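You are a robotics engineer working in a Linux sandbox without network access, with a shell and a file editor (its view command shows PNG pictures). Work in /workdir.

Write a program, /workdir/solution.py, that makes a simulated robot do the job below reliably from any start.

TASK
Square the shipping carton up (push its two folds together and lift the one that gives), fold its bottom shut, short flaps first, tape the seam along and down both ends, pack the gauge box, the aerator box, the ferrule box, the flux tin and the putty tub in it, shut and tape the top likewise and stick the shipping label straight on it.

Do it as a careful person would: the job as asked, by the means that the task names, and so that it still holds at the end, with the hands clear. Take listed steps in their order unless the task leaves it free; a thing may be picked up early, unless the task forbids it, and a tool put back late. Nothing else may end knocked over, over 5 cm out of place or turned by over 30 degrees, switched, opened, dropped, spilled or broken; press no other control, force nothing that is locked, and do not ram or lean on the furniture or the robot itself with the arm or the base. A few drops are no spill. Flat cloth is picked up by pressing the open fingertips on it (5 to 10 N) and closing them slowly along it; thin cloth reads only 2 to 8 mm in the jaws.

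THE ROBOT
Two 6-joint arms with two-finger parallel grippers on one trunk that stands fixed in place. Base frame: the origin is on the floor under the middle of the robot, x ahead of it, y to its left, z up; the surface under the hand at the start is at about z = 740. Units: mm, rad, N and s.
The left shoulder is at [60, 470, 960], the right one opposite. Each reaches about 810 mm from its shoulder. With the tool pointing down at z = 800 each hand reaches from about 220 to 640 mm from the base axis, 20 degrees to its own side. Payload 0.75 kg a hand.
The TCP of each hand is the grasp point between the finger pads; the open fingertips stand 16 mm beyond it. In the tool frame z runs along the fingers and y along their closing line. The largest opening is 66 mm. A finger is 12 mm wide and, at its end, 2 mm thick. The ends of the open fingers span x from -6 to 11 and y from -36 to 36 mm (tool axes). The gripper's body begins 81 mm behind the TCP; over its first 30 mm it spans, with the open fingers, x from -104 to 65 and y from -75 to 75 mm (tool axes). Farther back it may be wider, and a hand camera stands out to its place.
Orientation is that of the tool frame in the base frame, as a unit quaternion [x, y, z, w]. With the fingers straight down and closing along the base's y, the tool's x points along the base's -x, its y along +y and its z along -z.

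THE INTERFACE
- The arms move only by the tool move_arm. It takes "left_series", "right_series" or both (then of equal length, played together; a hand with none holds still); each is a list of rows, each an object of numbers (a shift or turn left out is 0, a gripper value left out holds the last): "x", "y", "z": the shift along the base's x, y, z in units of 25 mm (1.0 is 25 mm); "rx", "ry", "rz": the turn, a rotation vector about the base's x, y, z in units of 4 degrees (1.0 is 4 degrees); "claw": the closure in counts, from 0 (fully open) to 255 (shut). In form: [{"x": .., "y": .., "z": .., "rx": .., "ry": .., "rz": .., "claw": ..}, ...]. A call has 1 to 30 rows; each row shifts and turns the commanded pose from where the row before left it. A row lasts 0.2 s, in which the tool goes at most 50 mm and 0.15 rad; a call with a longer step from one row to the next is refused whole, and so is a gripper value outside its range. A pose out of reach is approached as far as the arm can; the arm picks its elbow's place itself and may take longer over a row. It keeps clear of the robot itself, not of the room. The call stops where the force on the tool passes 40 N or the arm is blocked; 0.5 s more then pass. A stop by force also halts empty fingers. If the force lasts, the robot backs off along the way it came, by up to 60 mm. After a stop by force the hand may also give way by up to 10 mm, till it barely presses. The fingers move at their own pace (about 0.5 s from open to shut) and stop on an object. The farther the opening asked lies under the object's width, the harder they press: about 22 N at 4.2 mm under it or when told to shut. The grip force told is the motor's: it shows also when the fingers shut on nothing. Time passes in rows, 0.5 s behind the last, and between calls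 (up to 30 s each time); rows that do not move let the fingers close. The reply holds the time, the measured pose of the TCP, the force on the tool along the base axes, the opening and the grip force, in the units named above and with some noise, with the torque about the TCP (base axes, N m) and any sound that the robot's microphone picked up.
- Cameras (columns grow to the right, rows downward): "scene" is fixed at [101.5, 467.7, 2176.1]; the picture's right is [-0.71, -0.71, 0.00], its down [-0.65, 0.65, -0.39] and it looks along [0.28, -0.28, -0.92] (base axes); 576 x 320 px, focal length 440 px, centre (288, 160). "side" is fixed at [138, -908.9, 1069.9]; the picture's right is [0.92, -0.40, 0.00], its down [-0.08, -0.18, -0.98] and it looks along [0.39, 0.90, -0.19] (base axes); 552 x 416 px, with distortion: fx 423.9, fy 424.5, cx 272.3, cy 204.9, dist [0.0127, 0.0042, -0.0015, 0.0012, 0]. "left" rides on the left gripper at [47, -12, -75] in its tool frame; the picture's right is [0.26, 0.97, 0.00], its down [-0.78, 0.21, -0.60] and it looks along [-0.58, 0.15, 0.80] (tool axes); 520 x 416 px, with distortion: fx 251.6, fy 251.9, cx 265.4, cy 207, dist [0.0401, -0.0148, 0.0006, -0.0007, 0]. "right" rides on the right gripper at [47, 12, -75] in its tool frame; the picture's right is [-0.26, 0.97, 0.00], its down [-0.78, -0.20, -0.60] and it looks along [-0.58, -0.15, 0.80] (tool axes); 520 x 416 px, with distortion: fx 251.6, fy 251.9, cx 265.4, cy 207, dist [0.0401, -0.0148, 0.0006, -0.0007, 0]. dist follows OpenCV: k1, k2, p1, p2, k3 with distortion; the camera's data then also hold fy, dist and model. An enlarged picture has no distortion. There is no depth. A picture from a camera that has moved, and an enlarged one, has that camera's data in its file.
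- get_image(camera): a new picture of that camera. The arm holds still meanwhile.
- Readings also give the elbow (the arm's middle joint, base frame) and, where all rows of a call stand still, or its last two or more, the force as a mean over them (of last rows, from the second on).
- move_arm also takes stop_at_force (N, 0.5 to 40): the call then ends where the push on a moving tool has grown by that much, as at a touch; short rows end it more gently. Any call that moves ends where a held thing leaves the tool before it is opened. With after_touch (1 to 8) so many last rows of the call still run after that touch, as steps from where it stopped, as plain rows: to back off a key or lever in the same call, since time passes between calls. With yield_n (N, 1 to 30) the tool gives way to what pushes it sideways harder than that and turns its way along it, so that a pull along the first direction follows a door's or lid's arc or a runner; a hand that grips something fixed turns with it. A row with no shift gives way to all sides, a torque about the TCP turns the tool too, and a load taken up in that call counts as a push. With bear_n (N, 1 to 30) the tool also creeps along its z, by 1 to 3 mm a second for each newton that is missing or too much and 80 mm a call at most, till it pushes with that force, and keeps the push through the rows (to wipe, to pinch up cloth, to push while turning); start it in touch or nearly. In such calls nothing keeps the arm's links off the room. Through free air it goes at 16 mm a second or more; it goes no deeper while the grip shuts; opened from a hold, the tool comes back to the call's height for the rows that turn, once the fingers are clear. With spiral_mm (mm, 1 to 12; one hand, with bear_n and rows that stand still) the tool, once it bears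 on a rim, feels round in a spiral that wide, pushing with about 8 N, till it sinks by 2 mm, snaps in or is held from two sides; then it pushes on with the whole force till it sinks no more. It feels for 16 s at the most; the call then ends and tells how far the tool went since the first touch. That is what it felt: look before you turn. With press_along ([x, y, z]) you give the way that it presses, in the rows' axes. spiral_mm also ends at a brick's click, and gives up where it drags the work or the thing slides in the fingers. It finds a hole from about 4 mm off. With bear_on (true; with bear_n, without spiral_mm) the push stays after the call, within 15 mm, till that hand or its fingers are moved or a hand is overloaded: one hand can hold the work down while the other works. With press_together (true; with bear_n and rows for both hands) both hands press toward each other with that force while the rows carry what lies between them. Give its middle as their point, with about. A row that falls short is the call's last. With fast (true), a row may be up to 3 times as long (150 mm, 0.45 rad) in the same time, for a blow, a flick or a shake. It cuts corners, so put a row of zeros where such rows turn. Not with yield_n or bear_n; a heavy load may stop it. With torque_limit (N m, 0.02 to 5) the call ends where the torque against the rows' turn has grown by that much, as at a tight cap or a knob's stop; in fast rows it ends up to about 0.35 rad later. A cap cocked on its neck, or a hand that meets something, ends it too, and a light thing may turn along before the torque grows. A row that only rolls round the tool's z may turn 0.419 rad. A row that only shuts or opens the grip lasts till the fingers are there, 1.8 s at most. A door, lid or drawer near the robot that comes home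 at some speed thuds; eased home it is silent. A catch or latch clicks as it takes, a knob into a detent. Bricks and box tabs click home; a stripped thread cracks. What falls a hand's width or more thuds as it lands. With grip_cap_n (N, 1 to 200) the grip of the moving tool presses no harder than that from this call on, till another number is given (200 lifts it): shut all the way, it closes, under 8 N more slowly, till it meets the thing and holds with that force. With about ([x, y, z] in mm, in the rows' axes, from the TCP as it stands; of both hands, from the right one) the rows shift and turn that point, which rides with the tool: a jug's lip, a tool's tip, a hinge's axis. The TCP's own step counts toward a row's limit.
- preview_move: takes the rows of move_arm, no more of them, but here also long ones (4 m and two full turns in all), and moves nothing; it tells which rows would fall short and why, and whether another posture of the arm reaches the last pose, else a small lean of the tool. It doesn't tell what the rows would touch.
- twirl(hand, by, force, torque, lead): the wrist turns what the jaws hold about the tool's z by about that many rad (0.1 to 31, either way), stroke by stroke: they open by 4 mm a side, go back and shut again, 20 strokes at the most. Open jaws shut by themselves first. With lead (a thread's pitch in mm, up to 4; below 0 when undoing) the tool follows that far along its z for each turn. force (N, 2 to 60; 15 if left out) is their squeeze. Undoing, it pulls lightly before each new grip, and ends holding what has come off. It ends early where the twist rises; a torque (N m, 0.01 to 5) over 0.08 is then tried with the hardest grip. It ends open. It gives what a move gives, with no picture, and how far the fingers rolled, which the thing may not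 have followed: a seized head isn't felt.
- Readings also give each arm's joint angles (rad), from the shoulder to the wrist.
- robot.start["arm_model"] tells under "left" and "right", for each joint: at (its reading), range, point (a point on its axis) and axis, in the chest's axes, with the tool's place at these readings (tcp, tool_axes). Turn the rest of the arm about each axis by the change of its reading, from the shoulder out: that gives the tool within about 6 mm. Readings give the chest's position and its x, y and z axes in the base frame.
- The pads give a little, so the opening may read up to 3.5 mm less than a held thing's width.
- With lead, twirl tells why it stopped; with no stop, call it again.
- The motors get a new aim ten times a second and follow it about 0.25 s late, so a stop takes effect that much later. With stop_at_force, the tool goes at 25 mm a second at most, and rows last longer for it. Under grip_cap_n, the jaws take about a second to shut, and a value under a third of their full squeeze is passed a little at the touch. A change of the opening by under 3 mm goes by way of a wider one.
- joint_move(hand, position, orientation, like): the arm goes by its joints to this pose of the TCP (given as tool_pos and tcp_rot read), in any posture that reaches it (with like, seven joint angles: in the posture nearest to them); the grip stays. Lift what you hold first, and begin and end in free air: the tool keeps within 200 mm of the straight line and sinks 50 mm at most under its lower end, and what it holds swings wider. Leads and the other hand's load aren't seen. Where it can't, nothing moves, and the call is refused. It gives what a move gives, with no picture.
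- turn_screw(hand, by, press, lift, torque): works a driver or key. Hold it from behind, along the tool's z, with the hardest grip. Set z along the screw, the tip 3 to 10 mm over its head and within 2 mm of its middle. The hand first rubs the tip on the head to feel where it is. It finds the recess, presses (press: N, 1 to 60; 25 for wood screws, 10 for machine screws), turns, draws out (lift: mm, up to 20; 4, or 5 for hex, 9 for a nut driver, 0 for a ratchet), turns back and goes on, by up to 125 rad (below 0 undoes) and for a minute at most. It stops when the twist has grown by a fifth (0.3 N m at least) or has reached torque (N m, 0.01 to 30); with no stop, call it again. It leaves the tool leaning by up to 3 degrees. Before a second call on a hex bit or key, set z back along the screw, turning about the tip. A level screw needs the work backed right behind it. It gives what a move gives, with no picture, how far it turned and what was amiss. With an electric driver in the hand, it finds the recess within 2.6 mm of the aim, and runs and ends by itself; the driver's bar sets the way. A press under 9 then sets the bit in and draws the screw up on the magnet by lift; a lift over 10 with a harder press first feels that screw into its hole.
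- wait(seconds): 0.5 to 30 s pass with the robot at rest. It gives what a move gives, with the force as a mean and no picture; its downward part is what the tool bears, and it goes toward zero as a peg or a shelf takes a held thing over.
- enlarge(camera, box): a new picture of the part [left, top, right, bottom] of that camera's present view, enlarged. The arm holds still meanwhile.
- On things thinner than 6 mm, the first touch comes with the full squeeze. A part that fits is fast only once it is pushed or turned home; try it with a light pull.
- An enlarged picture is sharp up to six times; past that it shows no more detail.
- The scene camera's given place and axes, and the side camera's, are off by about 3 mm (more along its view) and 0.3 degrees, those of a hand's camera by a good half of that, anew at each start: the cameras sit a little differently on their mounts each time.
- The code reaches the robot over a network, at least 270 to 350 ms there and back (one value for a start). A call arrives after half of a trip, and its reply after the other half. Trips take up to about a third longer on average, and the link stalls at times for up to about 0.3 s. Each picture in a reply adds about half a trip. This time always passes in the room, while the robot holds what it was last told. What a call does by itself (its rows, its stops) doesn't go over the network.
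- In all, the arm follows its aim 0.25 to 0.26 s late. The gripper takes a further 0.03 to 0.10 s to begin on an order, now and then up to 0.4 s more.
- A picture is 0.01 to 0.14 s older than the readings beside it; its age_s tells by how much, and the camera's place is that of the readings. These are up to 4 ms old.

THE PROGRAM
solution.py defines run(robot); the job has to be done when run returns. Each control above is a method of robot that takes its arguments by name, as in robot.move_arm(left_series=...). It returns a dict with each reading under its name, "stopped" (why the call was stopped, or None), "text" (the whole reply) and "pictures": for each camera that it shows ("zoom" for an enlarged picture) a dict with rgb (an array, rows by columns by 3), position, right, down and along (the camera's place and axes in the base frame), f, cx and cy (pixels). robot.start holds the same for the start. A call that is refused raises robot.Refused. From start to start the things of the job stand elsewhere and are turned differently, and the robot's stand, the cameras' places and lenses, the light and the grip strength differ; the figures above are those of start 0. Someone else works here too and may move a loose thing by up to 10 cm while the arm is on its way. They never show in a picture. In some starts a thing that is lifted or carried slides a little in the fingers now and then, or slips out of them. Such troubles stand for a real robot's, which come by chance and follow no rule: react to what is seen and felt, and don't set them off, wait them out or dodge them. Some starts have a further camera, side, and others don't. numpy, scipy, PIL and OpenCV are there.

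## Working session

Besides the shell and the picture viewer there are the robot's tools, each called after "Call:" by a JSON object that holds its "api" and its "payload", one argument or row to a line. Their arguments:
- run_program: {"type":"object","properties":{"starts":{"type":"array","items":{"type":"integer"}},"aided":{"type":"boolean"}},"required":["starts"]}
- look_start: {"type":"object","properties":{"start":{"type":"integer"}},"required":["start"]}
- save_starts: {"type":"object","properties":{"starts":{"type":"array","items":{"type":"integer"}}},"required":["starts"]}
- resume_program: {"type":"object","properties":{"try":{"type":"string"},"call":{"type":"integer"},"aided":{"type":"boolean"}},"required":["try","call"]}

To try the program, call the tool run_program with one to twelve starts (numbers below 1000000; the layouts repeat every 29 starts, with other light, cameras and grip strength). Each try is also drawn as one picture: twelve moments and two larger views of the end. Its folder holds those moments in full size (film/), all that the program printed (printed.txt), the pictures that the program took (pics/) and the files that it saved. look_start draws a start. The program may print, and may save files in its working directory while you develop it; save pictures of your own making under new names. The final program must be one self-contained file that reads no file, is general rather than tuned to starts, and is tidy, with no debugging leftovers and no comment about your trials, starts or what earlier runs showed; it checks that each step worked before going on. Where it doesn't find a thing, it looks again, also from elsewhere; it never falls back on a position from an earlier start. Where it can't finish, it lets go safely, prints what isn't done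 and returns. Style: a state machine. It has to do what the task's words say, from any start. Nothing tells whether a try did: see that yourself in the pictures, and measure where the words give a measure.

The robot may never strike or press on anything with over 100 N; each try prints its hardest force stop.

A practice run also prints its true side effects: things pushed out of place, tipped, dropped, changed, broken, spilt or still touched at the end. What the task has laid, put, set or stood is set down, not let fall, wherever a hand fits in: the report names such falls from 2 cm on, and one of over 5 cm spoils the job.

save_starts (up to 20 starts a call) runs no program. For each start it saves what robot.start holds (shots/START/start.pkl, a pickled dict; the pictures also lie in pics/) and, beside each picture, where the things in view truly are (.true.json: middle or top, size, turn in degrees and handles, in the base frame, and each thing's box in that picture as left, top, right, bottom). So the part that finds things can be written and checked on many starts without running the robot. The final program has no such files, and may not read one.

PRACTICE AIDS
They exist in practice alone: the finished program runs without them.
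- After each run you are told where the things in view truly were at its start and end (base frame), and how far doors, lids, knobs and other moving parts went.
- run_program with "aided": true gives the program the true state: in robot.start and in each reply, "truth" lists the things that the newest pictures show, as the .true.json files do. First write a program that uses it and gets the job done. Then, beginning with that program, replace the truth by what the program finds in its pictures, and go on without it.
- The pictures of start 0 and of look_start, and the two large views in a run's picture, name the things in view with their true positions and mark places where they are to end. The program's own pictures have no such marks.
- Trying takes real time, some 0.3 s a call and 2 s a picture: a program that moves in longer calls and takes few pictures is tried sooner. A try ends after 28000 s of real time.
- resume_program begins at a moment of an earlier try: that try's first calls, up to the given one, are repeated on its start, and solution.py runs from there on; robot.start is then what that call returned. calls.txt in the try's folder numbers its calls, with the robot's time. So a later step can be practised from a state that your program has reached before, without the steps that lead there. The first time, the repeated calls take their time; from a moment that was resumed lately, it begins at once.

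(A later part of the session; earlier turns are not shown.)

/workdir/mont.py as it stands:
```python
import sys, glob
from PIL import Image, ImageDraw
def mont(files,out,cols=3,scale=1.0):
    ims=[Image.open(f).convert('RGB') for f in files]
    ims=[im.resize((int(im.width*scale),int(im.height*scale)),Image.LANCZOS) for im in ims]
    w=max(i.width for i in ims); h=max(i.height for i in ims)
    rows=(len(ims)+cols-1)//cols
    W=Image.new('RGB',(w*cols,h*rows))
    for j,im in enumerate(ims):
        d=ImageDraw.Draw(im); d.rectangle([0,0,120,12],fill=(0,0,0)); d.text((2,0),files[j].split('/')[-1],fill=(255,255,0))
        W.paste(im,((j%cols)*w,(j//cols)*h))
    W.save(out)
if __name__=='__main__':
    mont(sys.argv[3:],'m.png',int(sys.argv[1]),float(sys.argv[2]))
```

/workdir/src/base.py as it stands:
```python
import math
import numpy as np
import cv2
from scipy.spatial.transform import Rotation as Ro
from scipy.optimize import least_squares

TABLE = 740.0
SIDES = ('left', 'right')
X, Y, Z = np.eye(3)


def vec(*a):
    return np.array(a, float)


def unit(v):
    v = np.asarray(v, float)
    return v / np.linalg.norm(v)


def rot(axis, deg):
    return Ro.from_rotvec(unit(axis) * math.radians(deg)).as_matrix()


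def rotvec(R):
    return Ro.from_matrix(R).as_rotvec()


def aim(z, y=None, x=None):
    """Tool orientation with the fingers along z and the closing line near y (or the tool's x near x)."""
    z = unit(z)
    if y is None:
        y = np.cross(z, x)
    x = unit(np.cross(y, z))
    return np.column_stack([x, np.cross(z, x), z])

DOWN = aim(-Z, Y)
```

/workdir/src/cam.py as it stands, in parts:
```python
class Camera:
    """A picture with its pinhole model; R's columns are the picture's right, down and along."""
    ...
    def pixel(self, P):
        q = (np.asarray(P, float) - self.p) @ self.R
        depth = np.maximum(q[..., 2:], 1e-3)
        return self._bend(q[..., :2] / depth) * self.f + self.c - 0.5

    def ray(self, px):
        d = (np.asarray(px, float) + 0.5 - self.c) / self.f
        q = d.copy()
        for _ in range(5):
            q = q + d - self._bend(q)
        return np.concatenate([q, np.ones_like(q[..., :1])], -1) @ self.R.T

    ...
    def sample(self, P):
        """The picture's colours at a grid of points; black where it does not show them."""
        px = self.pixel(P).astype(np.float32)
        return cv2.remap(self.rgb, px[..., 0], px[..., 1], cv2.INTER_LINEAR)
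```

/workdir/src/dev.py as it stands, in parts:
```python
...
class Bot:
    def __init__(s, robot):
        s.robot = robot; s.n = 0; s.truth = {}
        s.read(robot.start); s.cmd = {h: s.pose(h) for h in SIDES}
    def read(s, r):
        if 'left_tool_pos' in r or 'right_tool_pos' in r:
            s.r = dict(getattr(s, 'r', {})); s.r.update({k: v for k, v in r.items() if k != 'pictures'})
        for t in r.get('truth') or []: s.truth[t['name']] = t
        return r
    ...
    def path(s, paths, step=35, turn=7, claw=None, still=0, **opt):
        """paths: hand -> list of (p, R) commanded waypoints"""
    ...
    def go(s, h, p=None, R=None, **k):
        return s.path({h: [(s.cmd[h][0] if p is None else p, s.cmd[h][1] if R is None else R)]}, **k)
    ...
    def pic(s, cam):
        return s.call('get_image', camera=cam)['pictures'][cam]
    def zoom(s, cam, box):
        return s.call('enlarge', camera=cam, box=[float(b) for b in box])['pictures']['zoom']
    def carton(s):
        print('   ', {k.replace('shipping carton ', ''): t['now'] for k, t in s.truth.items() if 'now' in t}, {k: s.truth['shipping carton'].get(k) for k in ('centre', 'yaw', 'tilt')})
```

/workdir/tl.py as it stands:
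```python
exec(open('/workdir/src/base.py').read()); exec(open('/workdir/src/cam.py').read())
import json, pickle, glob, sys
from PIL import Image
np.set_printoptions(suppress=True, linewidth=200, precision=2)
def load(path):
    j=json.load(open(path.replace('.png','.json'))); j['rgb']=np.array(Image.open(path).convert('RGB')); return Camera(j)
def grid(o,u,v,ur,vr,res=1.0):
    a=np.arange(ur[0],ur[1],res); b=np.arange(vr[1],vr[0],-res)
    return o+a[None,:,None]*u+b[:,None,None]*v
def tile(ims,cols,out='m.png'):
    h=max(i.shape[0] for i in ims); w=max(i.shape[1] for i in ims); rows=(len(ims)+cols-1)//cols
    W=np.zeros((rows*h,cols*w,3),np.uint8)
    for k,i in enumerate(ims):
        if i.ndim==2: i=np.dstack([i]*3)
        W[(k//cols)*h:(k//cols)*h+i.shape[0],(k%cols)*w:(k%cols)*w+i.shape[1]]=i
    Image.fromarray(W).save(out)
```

View /workdir/m.png

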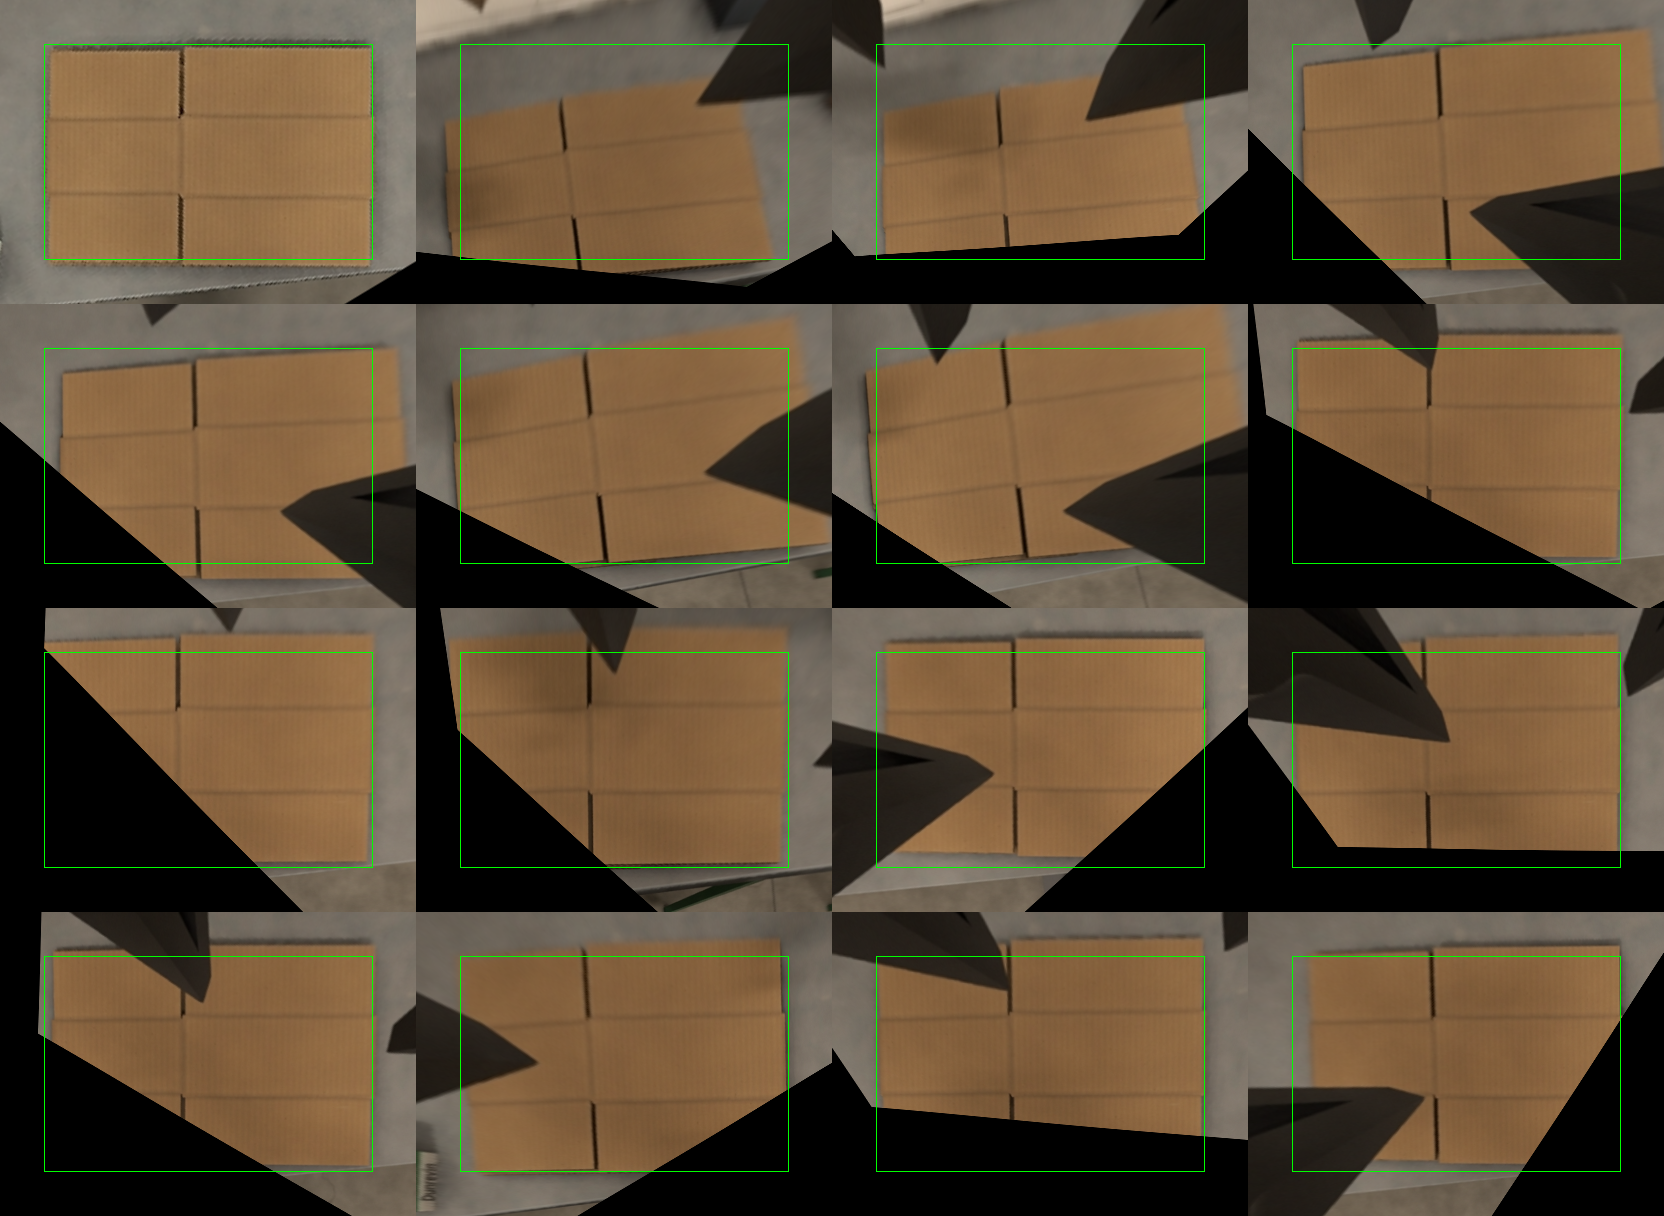

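```bash
cd /workdir; cat > t2.py <<'E'
from tl import *
from scipy.ndimage import map_coordinates, gaussian_filter
import copy
log,am,truth=pickle.load(open(sys.argv[1]+'/log.pkl','rb'))
c=np.array(truth['shipping carton']['centre']); yaw=math.radians(truth['shipping carton']['yaw'])
u=vec(math.cos(yaw),math.sin(yaw),0); v=np.cross(Z,u); o=vec(c[0],c[1],0)
def top(a): return np.interp(a,[-120,50,290],[748,753.7,753.7])
def lines(g):
    uL,uR,uS,vE,vC=g
    L=[]
    for a in np.linspace(uL+8,uR-8,40):
        if abs(a-uS)<8: continue
        L+= [(a,vE,0,1,0),(a,-vE,0,-1,0),(a,vC,0,1,1),(a,-vC,0,1,1)]
    for b in np.linspace(-vE+8,vE-8,30):
        if abs(b)>vC+4: L+=[(uL,b,-1,0,0),(uR,b,1,0,0),(uS,b,1,0,1)]
        elif abs(b)<vC-4: L+=[(uS,b,1,0,1)]
    L=np.array(L); P=o+L[:,:1]*u+L[:,1:2]*v+top(L[:,0])[:,None]*Z
    return P,L[:,2:3]*u+L[:,3:4]*v,L[:,4],L
def moved(cam,x):
    k=copy.copy(cam); k.p=cam.p+x[:3]; k.R=Ro.from_rotvec(x[3:6]/300).as_matrix()@cam.R; return k
def fit(cam,g):
    im=cam.rgb.astype(float); lum=im.mean(2); chroma=gaussian_filter(im[...,0]-im[...,2],0.7); ll=np.log(gaussian_filter(lum,0.7)+5)
    dark=cv2.morphologyEx((lum<62).astype(np.uint8),cv2.MORPH_OPEN,np.ones((9,9))); dark=cv2.dilate(dark,np.ones((9,9)))
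    P,N,T,L=lines(g); x=np.zeros(6)
    m=(chroma>45).astype(np.float32); valid=1-dark
    G=grid(o+753*Z,u,v,(-200,370),(-220,220),5); A=((G-o)@u>g[0])&((G-o)@u<g[1])&(abs((G-o)@v)<g[3])
    from scipy.optimize import minimize
    for s in (10,4):
        mm=gaussian_filter(m*valid,s)/(gaussian_filter(valid.astype(float),s)+1e-3); AA=gaussian_filter(A.astype(float),s*0.3)
        def res(x):
            px=moved(cam,x).pixel(G); w=map_coordinates(valid,[px[...,1],px[...,0]],order=0,cval=0)
            return np.r_[((map_coordinates(mm,[px[...,1],px[...,0]],order=1,mode='nearest')-AA)*w).ravel(),x*0.03]
        x=least_squares(res,x,diff_step=None,x_scale=1,jac=lambda x:np.column_stack([(res(x+e*.5)-res(x-e*.5)) for e in np.eye(6)])).x
    for rng in (14,10,6,4,3):
        k=moved(cam,x); s=np.arange(-rng-4,rng+4.1,0.5); px=k.pixel(P[:,None]+N[:,None]*s[None,:,None])
        f=lambda a,o=1,cv=0:map_coordinates(a,[px[...,1],px[...,0]],order=o,cval=cv)
        ok=f(valid,0).min(1)>0
        C=f(chroma); Lq=f(ll)
        sc=np.where(T[:,None]==0,(C[:,4:-12]-C[:,12:-4])/15+(C[:,7:-9]-C[:,9:-7])/10,(Lq[:,:-16]+Lq[:,16:]-2*Lq[:,8:-8])/0.05)
        j=sc.argmax(1); ok&=sc.max(1)>1
        q=px[np.arange(len(P)),j+8][ok]
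        def res(x):
            d=moved(cam,x).ray(q); pp=moved(cam,x).p; W=pp+d*((P[ok,2]-pp[2])/d[:,2])[:,None]
            return ((W-P[ok])*N[ok]).sum(1)
        x=least_squares(res,x,loss='cauchy',f_scale=rng/6).x
    r=res(x); Lk=L[ok]
    grp=[np.median(r[m]) if m.any() else np.nan for m in ((Lk[:,2]==-1),(Lk[:,2]==1)&(Lk[:,4]==0),(Lk[:,2]==1)&(Lk[:,4]==1),(Lk[:,3]==1)&(Lk[:,4]==0),(Lk[:,3]==-1),(Lk[:,3]==1)&(Lk[:,4]==1)&(Lk[:,1]>0),(Lk[:,3]==1)&(Lk[:,4]==1)&(Lk[:,1]<0))]
    return moved(cam,x),np.median(abs(r)),ok.sum(),np.array(grp)
g=(-114,287,51,135.5,48.5)
out=[]
for h,r,p in log:
    if h=='scene': continue
    cam=Camera(p); k,e,n,grp=fit(cam,g)
    P=np.array(r[h+'_tool_pos']); R=Ro.from_quat(r[h+'_tcp_rot']).as_matrix()
    dR=k.R@cam.R.T; Pt=k.p+dR@(P-cam.p)
    print(h[0],'e%.2f'%e,n,'dP',(Pt-P).round(1),'tool',(R.T@(Pt-P)).round(1),'dR',np.degrees(rotvec(dR)).round(1),'tool',np.degrees(R.T@rotvec(dR)).round(1),np.array(r[h+'_joint angles']).round(1)[[0,1,3,4,5,6]], grp.round(1))
E
python3 t2.py runs/005_start18
```

```text
l e0.68 152 dP [  9.3 -16.3   9.9] tool [-18.6  -8.9   4.8] dR [ 1.8 -3.9 -3.9] tool [ 0.3 -2.4  5.3] [ 1.3  0.   2.3 -1.2  0.6  1.7] [ 0.5 -0.6  0.5 -0.1 -0.6  0.6 -0.4]
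l e0.56 137 dP [ 11.7 -14.8   4.4] tool [-15.6 -10.    5.7] dR [ 3.1 -4.3 -2.8] tool [-1.9 -3.   4.8] [ 1.3  0.3  1.7 -0.7  0.8  1.3] [-0.  -2.3 -0.  -0.2  nan  0.7 -0.7]
l e0.88 152 dP [ 6.9 -6.1 -1.1] tool [-8.   3.8  2.6] dR [ 4.6 -2.4 -2.6] tool [-3.6  3.2  3.2] [ 0.8  0.5  1.1  0.1  1.4 -0.3] [ 0.4 -0.1  1.  -0.3 -0.1  0.2  3.2]
l e0.62 160 dP [ 6.3 -6.1 -2. ] tool [-7.9  2.7  3.5] dR [ 4.3 -2.8 -1.2] tool [-4.2  2.5  1.9] [ 0.9  0.6  0.7  0.   1.6 -0.2] [ 0.1 -0.1  0.9 -0.1 -0.1  0.2  2.7]
l e0.97 174 dP [  4.6 -10.4  -0.5] tool [-8.4 -3.1  6.9] dR [ 3.8 -2.7 -4.3] tool [-1.1  1.2  6.1] [ 1.  -0.   2.1 -0.1  0.4  0.2] [ 0.1 -0.6  0.5 -0.   0.1  1.2  2.9]
l e0.82 155 dP [ 2.8 -9.6 -2. ] tool [-7.  -3.   6.8] dR [ 3.9 -2.2 -4.9] tool [-0.8  2.1  6.2] [ 0.9  0.1  2.   0.2  0.5 -0.2] [ 0.3 -0.5  0.6 -0.2  0.   0.9  2.9]
r e0.67 141 dP [ 8.8 -2.4  2.4] tool [-9.3  0.5 -1.4] dR [ 0.9  3.7 -0.2] tool [0.4 3.8 0.1] [ 0.9  0.6  0.9 -0.1  1.7  1.2] [ 0.  -0.3  0.2 -0.  -0.1  2.1 -0.8]
r e0.55 137 dP [ 6.9 -3.8  2.3] tool [-8.1  0.9  0.9] dR [ 0.4  3.1 -0.7] tool [1.6 2.8 0.1] [ 1.1  0.6  0.9 -0.4  1.7  1.7] [ nan  0.   0.  -0.2 -0.   2.1 -1. ]
r e0.87 161 dP [ 3.6 -5.7  0.8] tool [-5.4 -3.1  2.8] dR [-0.1  2.4 -1.2] tool [1.8 2.  0.2] [ 1.3  0.7  1.1 -0.6  1.6  1.9] [ nan  0.1  0.  -0.2 -0.1  1.7 -1.4]
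r e0.83 166 dP [-3.9 -2.6  1. ] tool [ 4.5  1.4 -1.1] dR [ 1.   1.9 -0.2] tool [-2.1  0.4  0.3] [ 0.7  0.5  0.9  0.   1.7 -0.2] [ 0.3  0.1 -0.  -0.4 -3.  -0.  -2.6]
r e0.52 110 dP [ 2.3 -8.5 -0.8] tool [-0.9 -8.7  1. ] dR [1.7 2.5 0.5] tool [-2.1  2.2 -0.2] [ 0.8  0.1  1.7 -0.1  1.2  0.7] [ nan  0.  -0.   0.1  nan  1.6 -0.4]
r e0.58 144 dP [ 6.1 -4.7  2.9] tool [-7.3 -2.2 -3.3] dR [ 1.5  3.1 -0. ] tool [-0.3  3.4  0. ] [0.7 0.6 0.9 0.  1.7 1.1] [-0.1 -0.   0.8  0.1  0.   1.6 -1.2]
r e0.69 182 dP [ 0.3 -2.3 -3.1] tool [ 2.9 -2.   1.8] dR [ 0.8  1.6 -1.3] tool [-0.6  0.6  2. ] [ 0.7 -0.2  2.4  0.1  0.4 -0.1] [ 0.2  0.1  0.  -0.3 -0.1  0.  -1.9]
r e0.61 136 dP [ 7.8 -4.1  2.7] tool [-7.9 -4.7 -0.8] dR [ 0.9  3.7 -0.6] tool [-1.   3.6  0.9] [ 0.9  0.2  1.5 -0.2  1.3  0.8] [-0.1 -0.2 -0.   0.1  nan  2.4  0.3]
r e0.70 157 dP [-5.7 -0.5  0.9] tool [ 2.5  5.  -1.4] dR [ 1.2  1.1 -0.8] tool [-1.3 -0.7  1.1] [ 0.5  0.2  1.6  0.2  1.2 -0.7] [-0.1  0.  -0.   0.3 -1.9 -0.2 -2.8]
```

```bash
cd /workdir; cat src/cam.py src/dev.py > /dev/null; cat > mk.sh <<'E'
#!/bin/bash
cd /workdir; cat src/base.py src/cam.py src/dev.py "$@" > solution.py; python3 -m py_compile solution.py
E
cat > exp/e2.py <<'E'
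def run(robot):
    np.set_printoptions(suppress=True, linewidth=200)
    b = Bot(robot)
    park = {'left': vec(250, 560, 1050), 'right': vec(200, -700, 1050)}
    b.path({h: [(park[h], DOWN)] for h in SIDES})
    def zp(cam, P, w):
        k = Camera(robot.start['pictures'][cam]); c = k.pixel(P); hh = w * k.h / k.w
        return b.zoom(cam, (c[0] - w / 2, c[1] - hh / 2, c[0] + w / 2, c[1] + hh / 2))
    zp('scene', vec(456, -77, 750), 250)
    zp('scene', vec(380, 90, 750), 96); zp('scene', vec(380, -230, 750), 96); zp('scene', vec(540, -240, 750), 96)
    zp('scene', vec(494, -491, 770), 230); zp('scene', vec(600, -480, 770), 96); zp('scene', vec(410, -510, 770), 96)
    zp('scene', vec(700, -375, 815), 110)
    zp('side', vec(380, -270, 750), 92); zp('side', vec(600, -480, 770), 92); zp('side', vec(450, -510, 770), 160)
    b.go('right', vec(585, -470, 850), rot(Z, 0) @ rot(Y, 25) @ DOWN, still=3); b.pic('right'); b.zoom('right', (150, 100, 350, 260))
    b.go('right', vec(570, -390, 830), rot(Z, -70) @ rot(Y, 0) @ DOWN, still=3); b.pic('right'); b.zoom('right', (150, 100, 410, 310))
E
./mk.sh exp/e2.py
```

```text
(no output)
```

Call:
{"api": "run_program", "payload": {
  "starts": [18]
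}}

```text
start 18: the program crashed; ended at 7 s after 6 calls; force stops 0; side effects: none; picture: runs/006_start18/film.png
truly, at the start (base frame, mm): shipping carton middle [465.0, 8.0, 742.0], turned -96.0 degrees; gauge box middle [347.0, 232.0, 758.0], turned -14.0 degrees; shipping carton inside top [420.0, 13.0, 828.0], turned -96.0 degrees; aerator box middle [398.0, 384.0, 755.0], turned -115.0 degrees; ferrule box middle [450.0, 286.0, 754.0], turned 101.0 degrees; flux tin middle [625.0, 279.0, 752.0], turned -6.0 degrees; putty tub middle [608.0, 358.0, 759.0], turned -124.0 degrees; shipping label middle [695.0, -375.0, 815.0], turned -90.0 degrees; shipping carton back bottom flap middle [353.0, -151.0, 752.0], turned to 0.0 degrees (shut 90.0, open 0.0); shipping carton right bottom flap middle [353.0, -186.0, 745.0], turned to -0.0 degrees (shut 90.0, open 0.0); shipping carton front bottom flap middle [371.0, 18.0, 742.0], turned to 0.0 degrees (shut 90.0, open 0.0); shipping carton left bottom flap middle [379.0, 53.0, 749.0], turned to 0.0 degrees (shut 90.0, open 0.0); shipping carton back wall middle [446.0, -161.0, 752.0], turned to 178.0 degrees (shut 90.0, open 0.0); shipping carton right wall middle [442.0, -196.0, 745.0], turned to 2.0 degrees (shut 90.0, open 0.0); shipping carton left wall middle [468.0, 43.0, 749.0], turned to 2.0 degrees (shut 90.0, open 0.0); shipping carton back top flap middle [539.0, -171.0, 752.0], turned to 0.0 degrees (shut 90.0, open 0.0)
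truly, at the end (base frame, mm): shipping carton middle [465.0, 8.0, 742.0], turned -96.0 degrees; gauge box middle [347.0, 232.0, 758.0], turned -14.0 degrees; shipping carton inside top [420.0, 13.0, 828.0], turned -96.0 degrees; aerator box middle [398.0, 384.0, 755.0], turned -115.0 degrees; ferrule box middle [450.0, 286.0, 754.0], turned 101.0 degrees; flux tin middle [625.0, 279.0, 752.0], turned -6.0 degrees; putty tub middle [608.0, 358.0, 759.0], turned -124.0 degrees; shipping label middle [695.0, -375.0, 815.0], turned -90.0 degrees
truly, parts that move: shipping carton back bottom flap turns from 90 (shut) to 0 (open) degrees: 0 at the start, 0 to 0 on the way, 0 at the end; shipping carton right bottom flap turns from 90 (shut) to 0 (open) degrees: -0 at the start, -0 to -0 on the way, -0 at the end; shipping carton front bottom flap turns from 90 (shut) to 0 (open) degrees: 0 at the start, 0 to 0 on the way, 0 at the end; shipping carton left bottom flap turns from 90 (shut) to 0 (open) degrees: 0 at the start, 0 to 0 on the way, 0 at the end; shipping carton back wall turns from 90 (shut) to 0 (open) degrees: 178 at the start, 178 to 178 on the way, 178 at the end; shipping carton right wall turns from 90 (shut) to 0 (open) degrees: 2 at the start, 2 to 2 on the way, 2 at the end; shipping carton left wall turns from 90 (shut) to 0 (open) degrees: 2 at the start, 2 to 2 on the way, 2 at the end; shipping carton back top flap turns from 90 (shut) to 0 (open) degrees: 0 at the start, 0 to 0 on the way, 0 at the end
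Traceback (most recent call last):
  File "solution.py", line 149, in run
    zp('scene', vec(494, -491, 770), 230); zp('scene', vec(600, -480, 770), 96); zp('scene', vec(410, -510, 770), 96)
    ~~^^^^^^^^^^^^^^^^^^^^^^^^^^^^^^^^^^^
  File "solution.py", line 146, in zp
    return b.zoom(cam, (c[0] - w / 2, c[1] - hh / 2, c[0] + w / 2, c[1] + hh / 2))
           ~~~~~~^^^^^^^^^^^^^^^^^^^^^^^^^^^^^^^^^^^^^^^^^^^^^^^^^^^^^^^^^^^^^^^^^
  File "solution.py", line 136, in zoom
    return s.call('enlarge', camera=cam, box=[float(b) for b in box])['pictures']['zoom']
           ~~~~~~^^^^^^^^^^^^^^^^^^^^^^^^^^^^^^^^^^^^^^^^^^^^^^^^^^^^
  File "solution.py", line 94, in call
    return s.read(getattr(s.robot, name)(**k))
                  ~~~~~~~~~~~~~~~~~~~~~~^^^^^
Refused: 616.7190122599391 is not a number from 0 to 576
```

```bash
cd /workdir; d=$(ls -d runs/* | tail -1); echo $d; cat $d/printed.txt | cut -c1-200; python3 mont.py 3 1 $d/pics/0{0[2-9],[1-9]?}_*.png
```

```text
runs/006_start18
Traceback (most recent call last):
  File "solution.py", line 149, in run
    zp('scene', vec(494, -491, 770), 230); zp('scene', vec(600, -480, 770), 96); zp('scene', vec(410, -510, 770), 96)
    ~~^^^^^^^^^^^^^^^^^^^^^^^^^^^^^^^^^^^
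  File "solution.py", line 146, in zp
    return b.zoom(cam, (c[0] - w / 2, c[1] - hh / 2, c[0] + w / 2, c[1] + hh / 2))
           ~~~~~~^^^^^^^^^^^^^^^^^^^^^^^^^^^^^^^^^^^^^^^^^^^^^^^^^^^^^^^^^^^^^^^^^
  File "solution.py", line 136, in zoom
    return s.call('enlarge', camera=cam, box=[float(b) for b in box])['pictures']['zoom']
           ~~~~~~^^^^^^^^^^^^^^^^^^^^^^^^^^^^^^^^^^^^^^^^^^^^^^^^^^^^
  File "solution.py", line 94, in call
    return s.read(getattr(s.robot, name)(**k))
                  ~~~~~~~~~~~~~~~~~~~~~~^^^^^
Refused: 616.7190122599391 is not a number from 0 to 576Traceback (most recent call last):
  File "/workdir/mont.py", line 14, in <module>
    mont(sys.argv[3:],'m.png',int(sys.argv[1]),float(sys.argv[2]))
    ~~~~^^^^^^^^^^^^^^^^^^^^^^^^^^^^^^^^^^^^^^^^^^^^^^^^^^^^^^^^^^
  File "/workdir/mont.py", line 4, in mont
    ims=[Image.open(f).convert('RGB') for f in files]
         ~~~~~~~~~~^^^
    fp = builtins.open(filename, "rb")
FileNotFoundError: [Errno 2] No such file or directory: 'runs/006_start18/pics/0[1-9]?_*.png'
```

View /workdir/m.png

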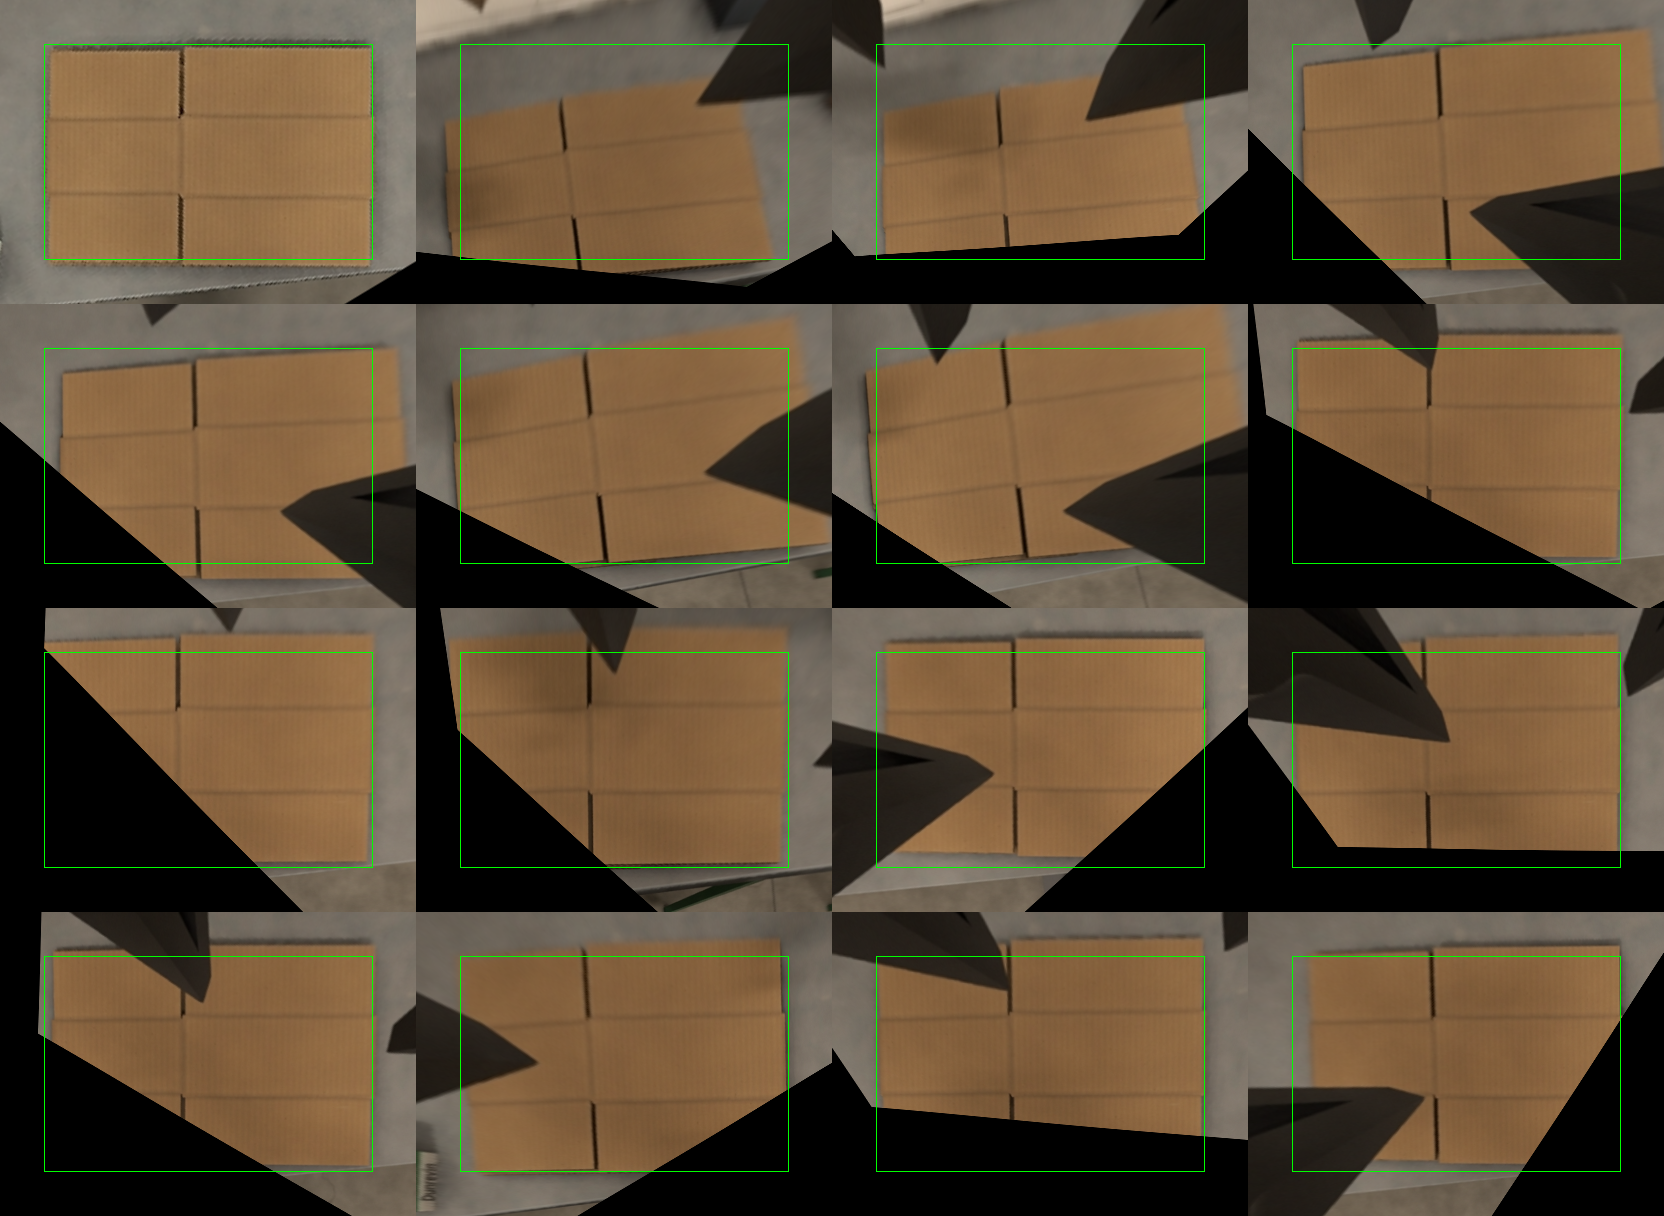

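```bash
cd /workdir; python3 - <<'E'
s=open('src/dev.py').read()
s=s.replace("    def carton(s):","""    def zp(s, cam, P, w):
        k = Camera(s.cams[cam]); c = k.pixel(P); hh = w * k.h / k.w
        x = min(max(c[0] - w / 2, 0), k.w - w); y = min(max(c[1] - hh / 2, 0), k.h - hh)
        return s.zoom(cam, (x, y, x + w, y + hh))
    def carton(s):""").replace("s.robot = robot; s.n = 0;","s.robot = robot; s.cams = dict(robot.start.get('pictures') or {}); s.n = 0;")
open('src/dev.py','w').write(s)
s=open('exp/e2.py').read()
i=s.index('    def zp'); j=s.index("    zp('scene', vec(456")
s=s[:i]+"    zp = b.zp\n"+s[j:]
s=s.replace("    zp('scene', vec(456, -77, 750), 250)\n","").replace("    zp('scene', vec(380, 90, 750), 96); zp('scene', vec(380, -230, 750), 96); zp('scene', vec(540, -240, 750), 96)\n","")
open('exp/e2.py','w').write(s)
E
./mk.sh exp/e2.py
cat > t3.py <<'E'
from tl import *
c=vec(465,8,0); yaw=math.radians(-96); u=vec(math.cos(yaw),math.sin(yaw),0); v=np.cross(Z,u)
cam=load('runs/006_start18/pics/002_zoom.png')
G=grid(c+752*Z,u,v,(-130,300),(-150,150),0.33); im=cam.sample(G).copy()
for a in range(-120,300,20): cv2.putText(im,str(a),(int((a+130)/.33)-8,20),0,0.4,(0,255,0)); cv2.line(im,(int((a+130)/.33),22),(int((a+130)/.33),30),(0,255,0))
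tile([im],1)
g=cam.sample(G).astype(float)
for name,sl in (('bottomflaps',slice(680,830)),('wall',slice(340,560)),('top',slice(80,260))):
    ch=(g[sl,:,0]-g[sl,:,2]).mean(0); l=g[sl].mean((0,2)); a=-130+np.arange(len(ch))*.33
    e=a[ch>ch.max()*.6]; m=(a>30)&(a<70); print(name,e[0],e[-1],a[m][l[m].argmin()])
for name,sl in (('left',slice(100,480)),('back',slice(620,1200))):
    ch=(g[:,sl,0]-g[:,sl,2]).mean(1); l=g[:,sl].mean((1,2)); a=150-np.arange(len(ch))*.33
    e=a[ch>ch.max()*.6]; m=(a>30)&(a<70); n=(a<-30)&(a>-70); print(name,e[0],e[-1],a[m][l[m].argmin()],a[n][l[n].argmin()])
E
python3 t3.py
```

```text
bottomflaps -114.82 240.92000000000002 48.20000000000002
wall -117.46 291.08000000000004 51.170000000000016
top -111.19 288.11 49.52000000000001
left 126.9 -139.41000000000003 41.42999999999999 -51.629999999999995
back 130.86 -130.5 45.05999999999999 -56.25
```

View /workdir/m.png

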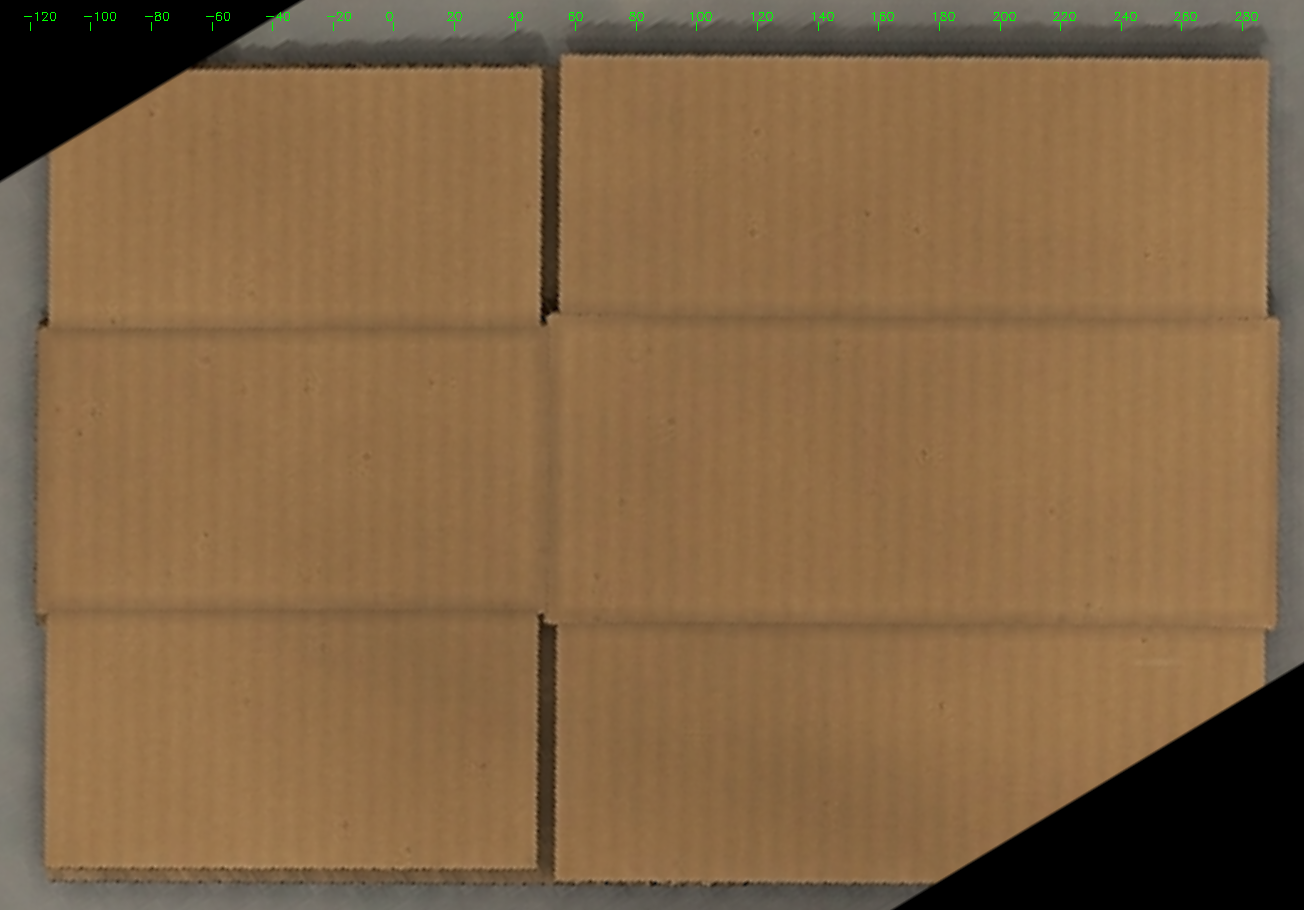

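Call:
{"api": "run_program", "payload": {
  "starts": [18],
  "aided": true
}}

```text
start 18: the program ran to its end; ended at 18 s after 14 calls; force stops 0; side effects: none; picture: runs/007_start18/film.png
truly, at the start (base frame, mm): shipping carton middle [465.0, 8.0, 742.0], turned -96.0 degrees; gauge box middle [347.0, 232.0, 758.0], turned -14.0 degrees; shipping carton inside top [420.0, 13.0, 828.0], turned -96.0 degrees; aerator box middle [398.0, 384.0, 755.0], turned -115.0 degrees; ferrule box middle [450.0, 286.0, 754.0], turned 101.0 degrees; flux tin middle [625.0, 279.0, 752.0], turned -6.0 degrees; putty tub middle [608.0, 358.0, 759.0], turned -124.0 degrees; shipping label middle [695.0, -375.0, 815.0], turned -90.0 degrees; shipping carton back bottom flap middle [353.0, -151.0, 752.0], turned to 0.0 degrees (shut 90.0, open 0.0); shipping carton right bottom flap middle [353.0, -186.0, 745.0], turned to -0.0 degrees (shut 90.0, open 0.0); shipping carton front bottom flap middle [371.0, 18.0, 742.0], turned to 0.0 degrees (shut 90.0, open 0.0); shipping carton left bottom flap middle [379.0, 53.0, 749.0], turned to 0.0 degrees (shut 90.0, open 0.0); shipping carton back wall middle [446.0, -161.0, 752.0], turned to 178.0 degrees (shut 90.0, open 0.0); shipping carton right wall middle [442.0, -196.0, 745.0], turned to 2.0 degrees (shut 90.0, open 0.0); shipping carton left wall middle [468.0, 43.0, 749.0], turned to 2.0 degrees (shut 90.0, open 0.0); shipping carton back top flap middle [539.0, -171.0, 752.0], turned to 0.0 degrees (shut 90.0, open 0.0)
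truly, at the end (base frame, mm): shipping carton middle [465.0, 8.0, 742.0], turned -96.0 degrees; gauge box middle [347.0, 232.0, 758.0], turned -14.0 degrees; shipping carton inside top [420.0, 13.0, 828.0], turned -96.0 degrees; aerator box middle [398.0, 384.0, 755.0], turned -115.0 degrees; ferrule box middle [450.0, 286.0, 754.0], turned 101.0 degrees; flux tin middle [625.0, 279.0, 752.0], turned -6.0 degrees; putty tub middle [608.0, 358.0, 759.0], turned -124.0 degrees; shipping label middle [695.0, -375.0, 815.0], turned -90.0 degrees; red tape gun middle [494.0, -491.0, 769.0], turned 10.0 degrees; label feeder middle [721.0, -375.0, 777.0], turned -90.0 degrees; shipping carton right top flap middle [531.0, -206.0, 745.0], turned to -0.0 degrees (shut 90.0, open 0.0); shipping carton back top flap middle [539.0, -171.0, 752.0], turned to 0.0 degrees (shut 90.0, open 0.0); shipping carton right wall middle [442.0, -196.0, 745.0], turned to 2.0 degrees (shut 90.0, open 0.0); shipping carton back wall middle [446.0, -161.0, 752.0], turned to 178.0 degrees (shut 90.0, open 0.0); shipping carton right bottom flap middle [353.0, -186.0, 745.0], turned to -0.0 degrees (shut 90.0, open 0.0); shipping carton back bottom flap middle [353.0, -151.0, 752.0], turned to 0.0 degrees (shut 90.0, open 0.0)
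truly, parts that move: shipping carton back bottom flap turns from 90 (shut) to 0 (open) degrees: 0 at the start, 0 to 0 on the way, 0 at the end; shipping carton right bottom flap turns from 90 (shut) to 0 (open) degrees: -0 at the start, -0 to -0 on the way, -0 at the end; shipping carton front bottom flap turns from 90 (shut) to 0 (open) degrees: 0 at the start, 0 to 0 on the way, 0 at the end; shipping carton left bottom flap turns from 90 (shut) to 0 (open) degrees: 0 at the start, 0 to 0 on the way, 0 at the end; shipping carton back wall turns from 90 (shut) to 0 (open) degrees: 178 at the start, 178 to 178 on the way, 178 at the end; shipping carton right wall turns from 90 (shut) to 0 (open) degrees: 2 at the start, 2 to 2 on the way, 2 at the end; shipping carton left wall turns from 90 (shut) to 0 (open) degrees: 2 at the start, 2 to 2 on the way, 2 at the end; shipping carton back top flap turns from 90 (shut) to 0 (open) degrees: 0 at the start, 0 to 0 on the way, 0 at the end
```

```bash
cd /workdir; d=$(ls -d runs/* | tail -1); python3 mont.py 3 1 $d/pics/0{03,04,05,06,07,08,11,13,14}_*.png
```

```text
Traceback (most recent call last):
  File "/workdir/mont.py", line 14, in <module>
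    mont(sys.argv[3:],'m.png',int(sys.argv[1]),float(sys.argv[2]))
    ~~~~^^^^^^^^^^^^^^^^^^^^^^^^^^^^^^^^^^^^^^^^^^^^^^^^^^^^^^^^^^
  File "/workdir/mont.py", line 4, in mont
    ims=[Image.open(f).convert('RGB') for f in files]
         ~~~~~~~~~~^^^
FileNotFoundError: [Errno 2] No such file or directory: 'runs/007_start18/pics/004_*.png'
```

View /workdir/m.png

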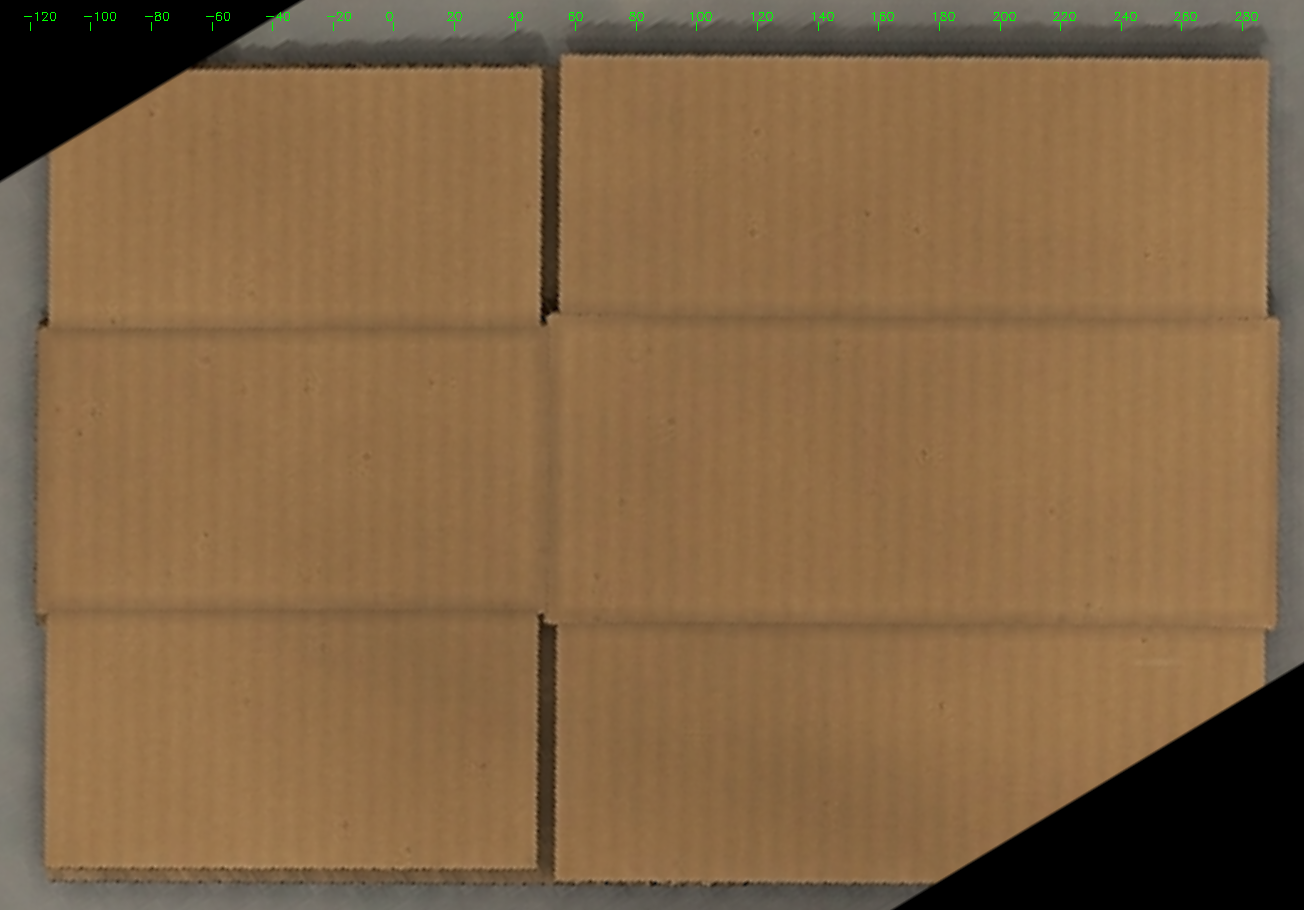

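```bash
cd /workdir; cat > last.sh <<'E'
#!/bin/bash
# usage: last.sh cols scale [pattern]
cd /workdir; rm -f m.png; d=$(ls -d runs/* | tail -1); echo $d; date
[ -z "$NOP" ] && cut -c1-230 $d/printed.txt
f=$(ls $d/pics/*.png | grep -v '/000_' | grep -E "${3:-.}" | tail -${4:-30}); echo $f | sed "s#$d/pics/##g"; python3 mont.py $1 $2 $f
E
chmod +x last.sh; ./last.sh 3 1
```

```text
runs/007_start18
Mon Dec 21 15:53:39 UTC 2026
002_zoom.png 003_zoom.png 005_zoom.png 006_zoom.png 007_zoom.png 008_zoom.png 009_zoom.png 012_right.png 013_zoom.png 015_right.png 016_zoom.png
```

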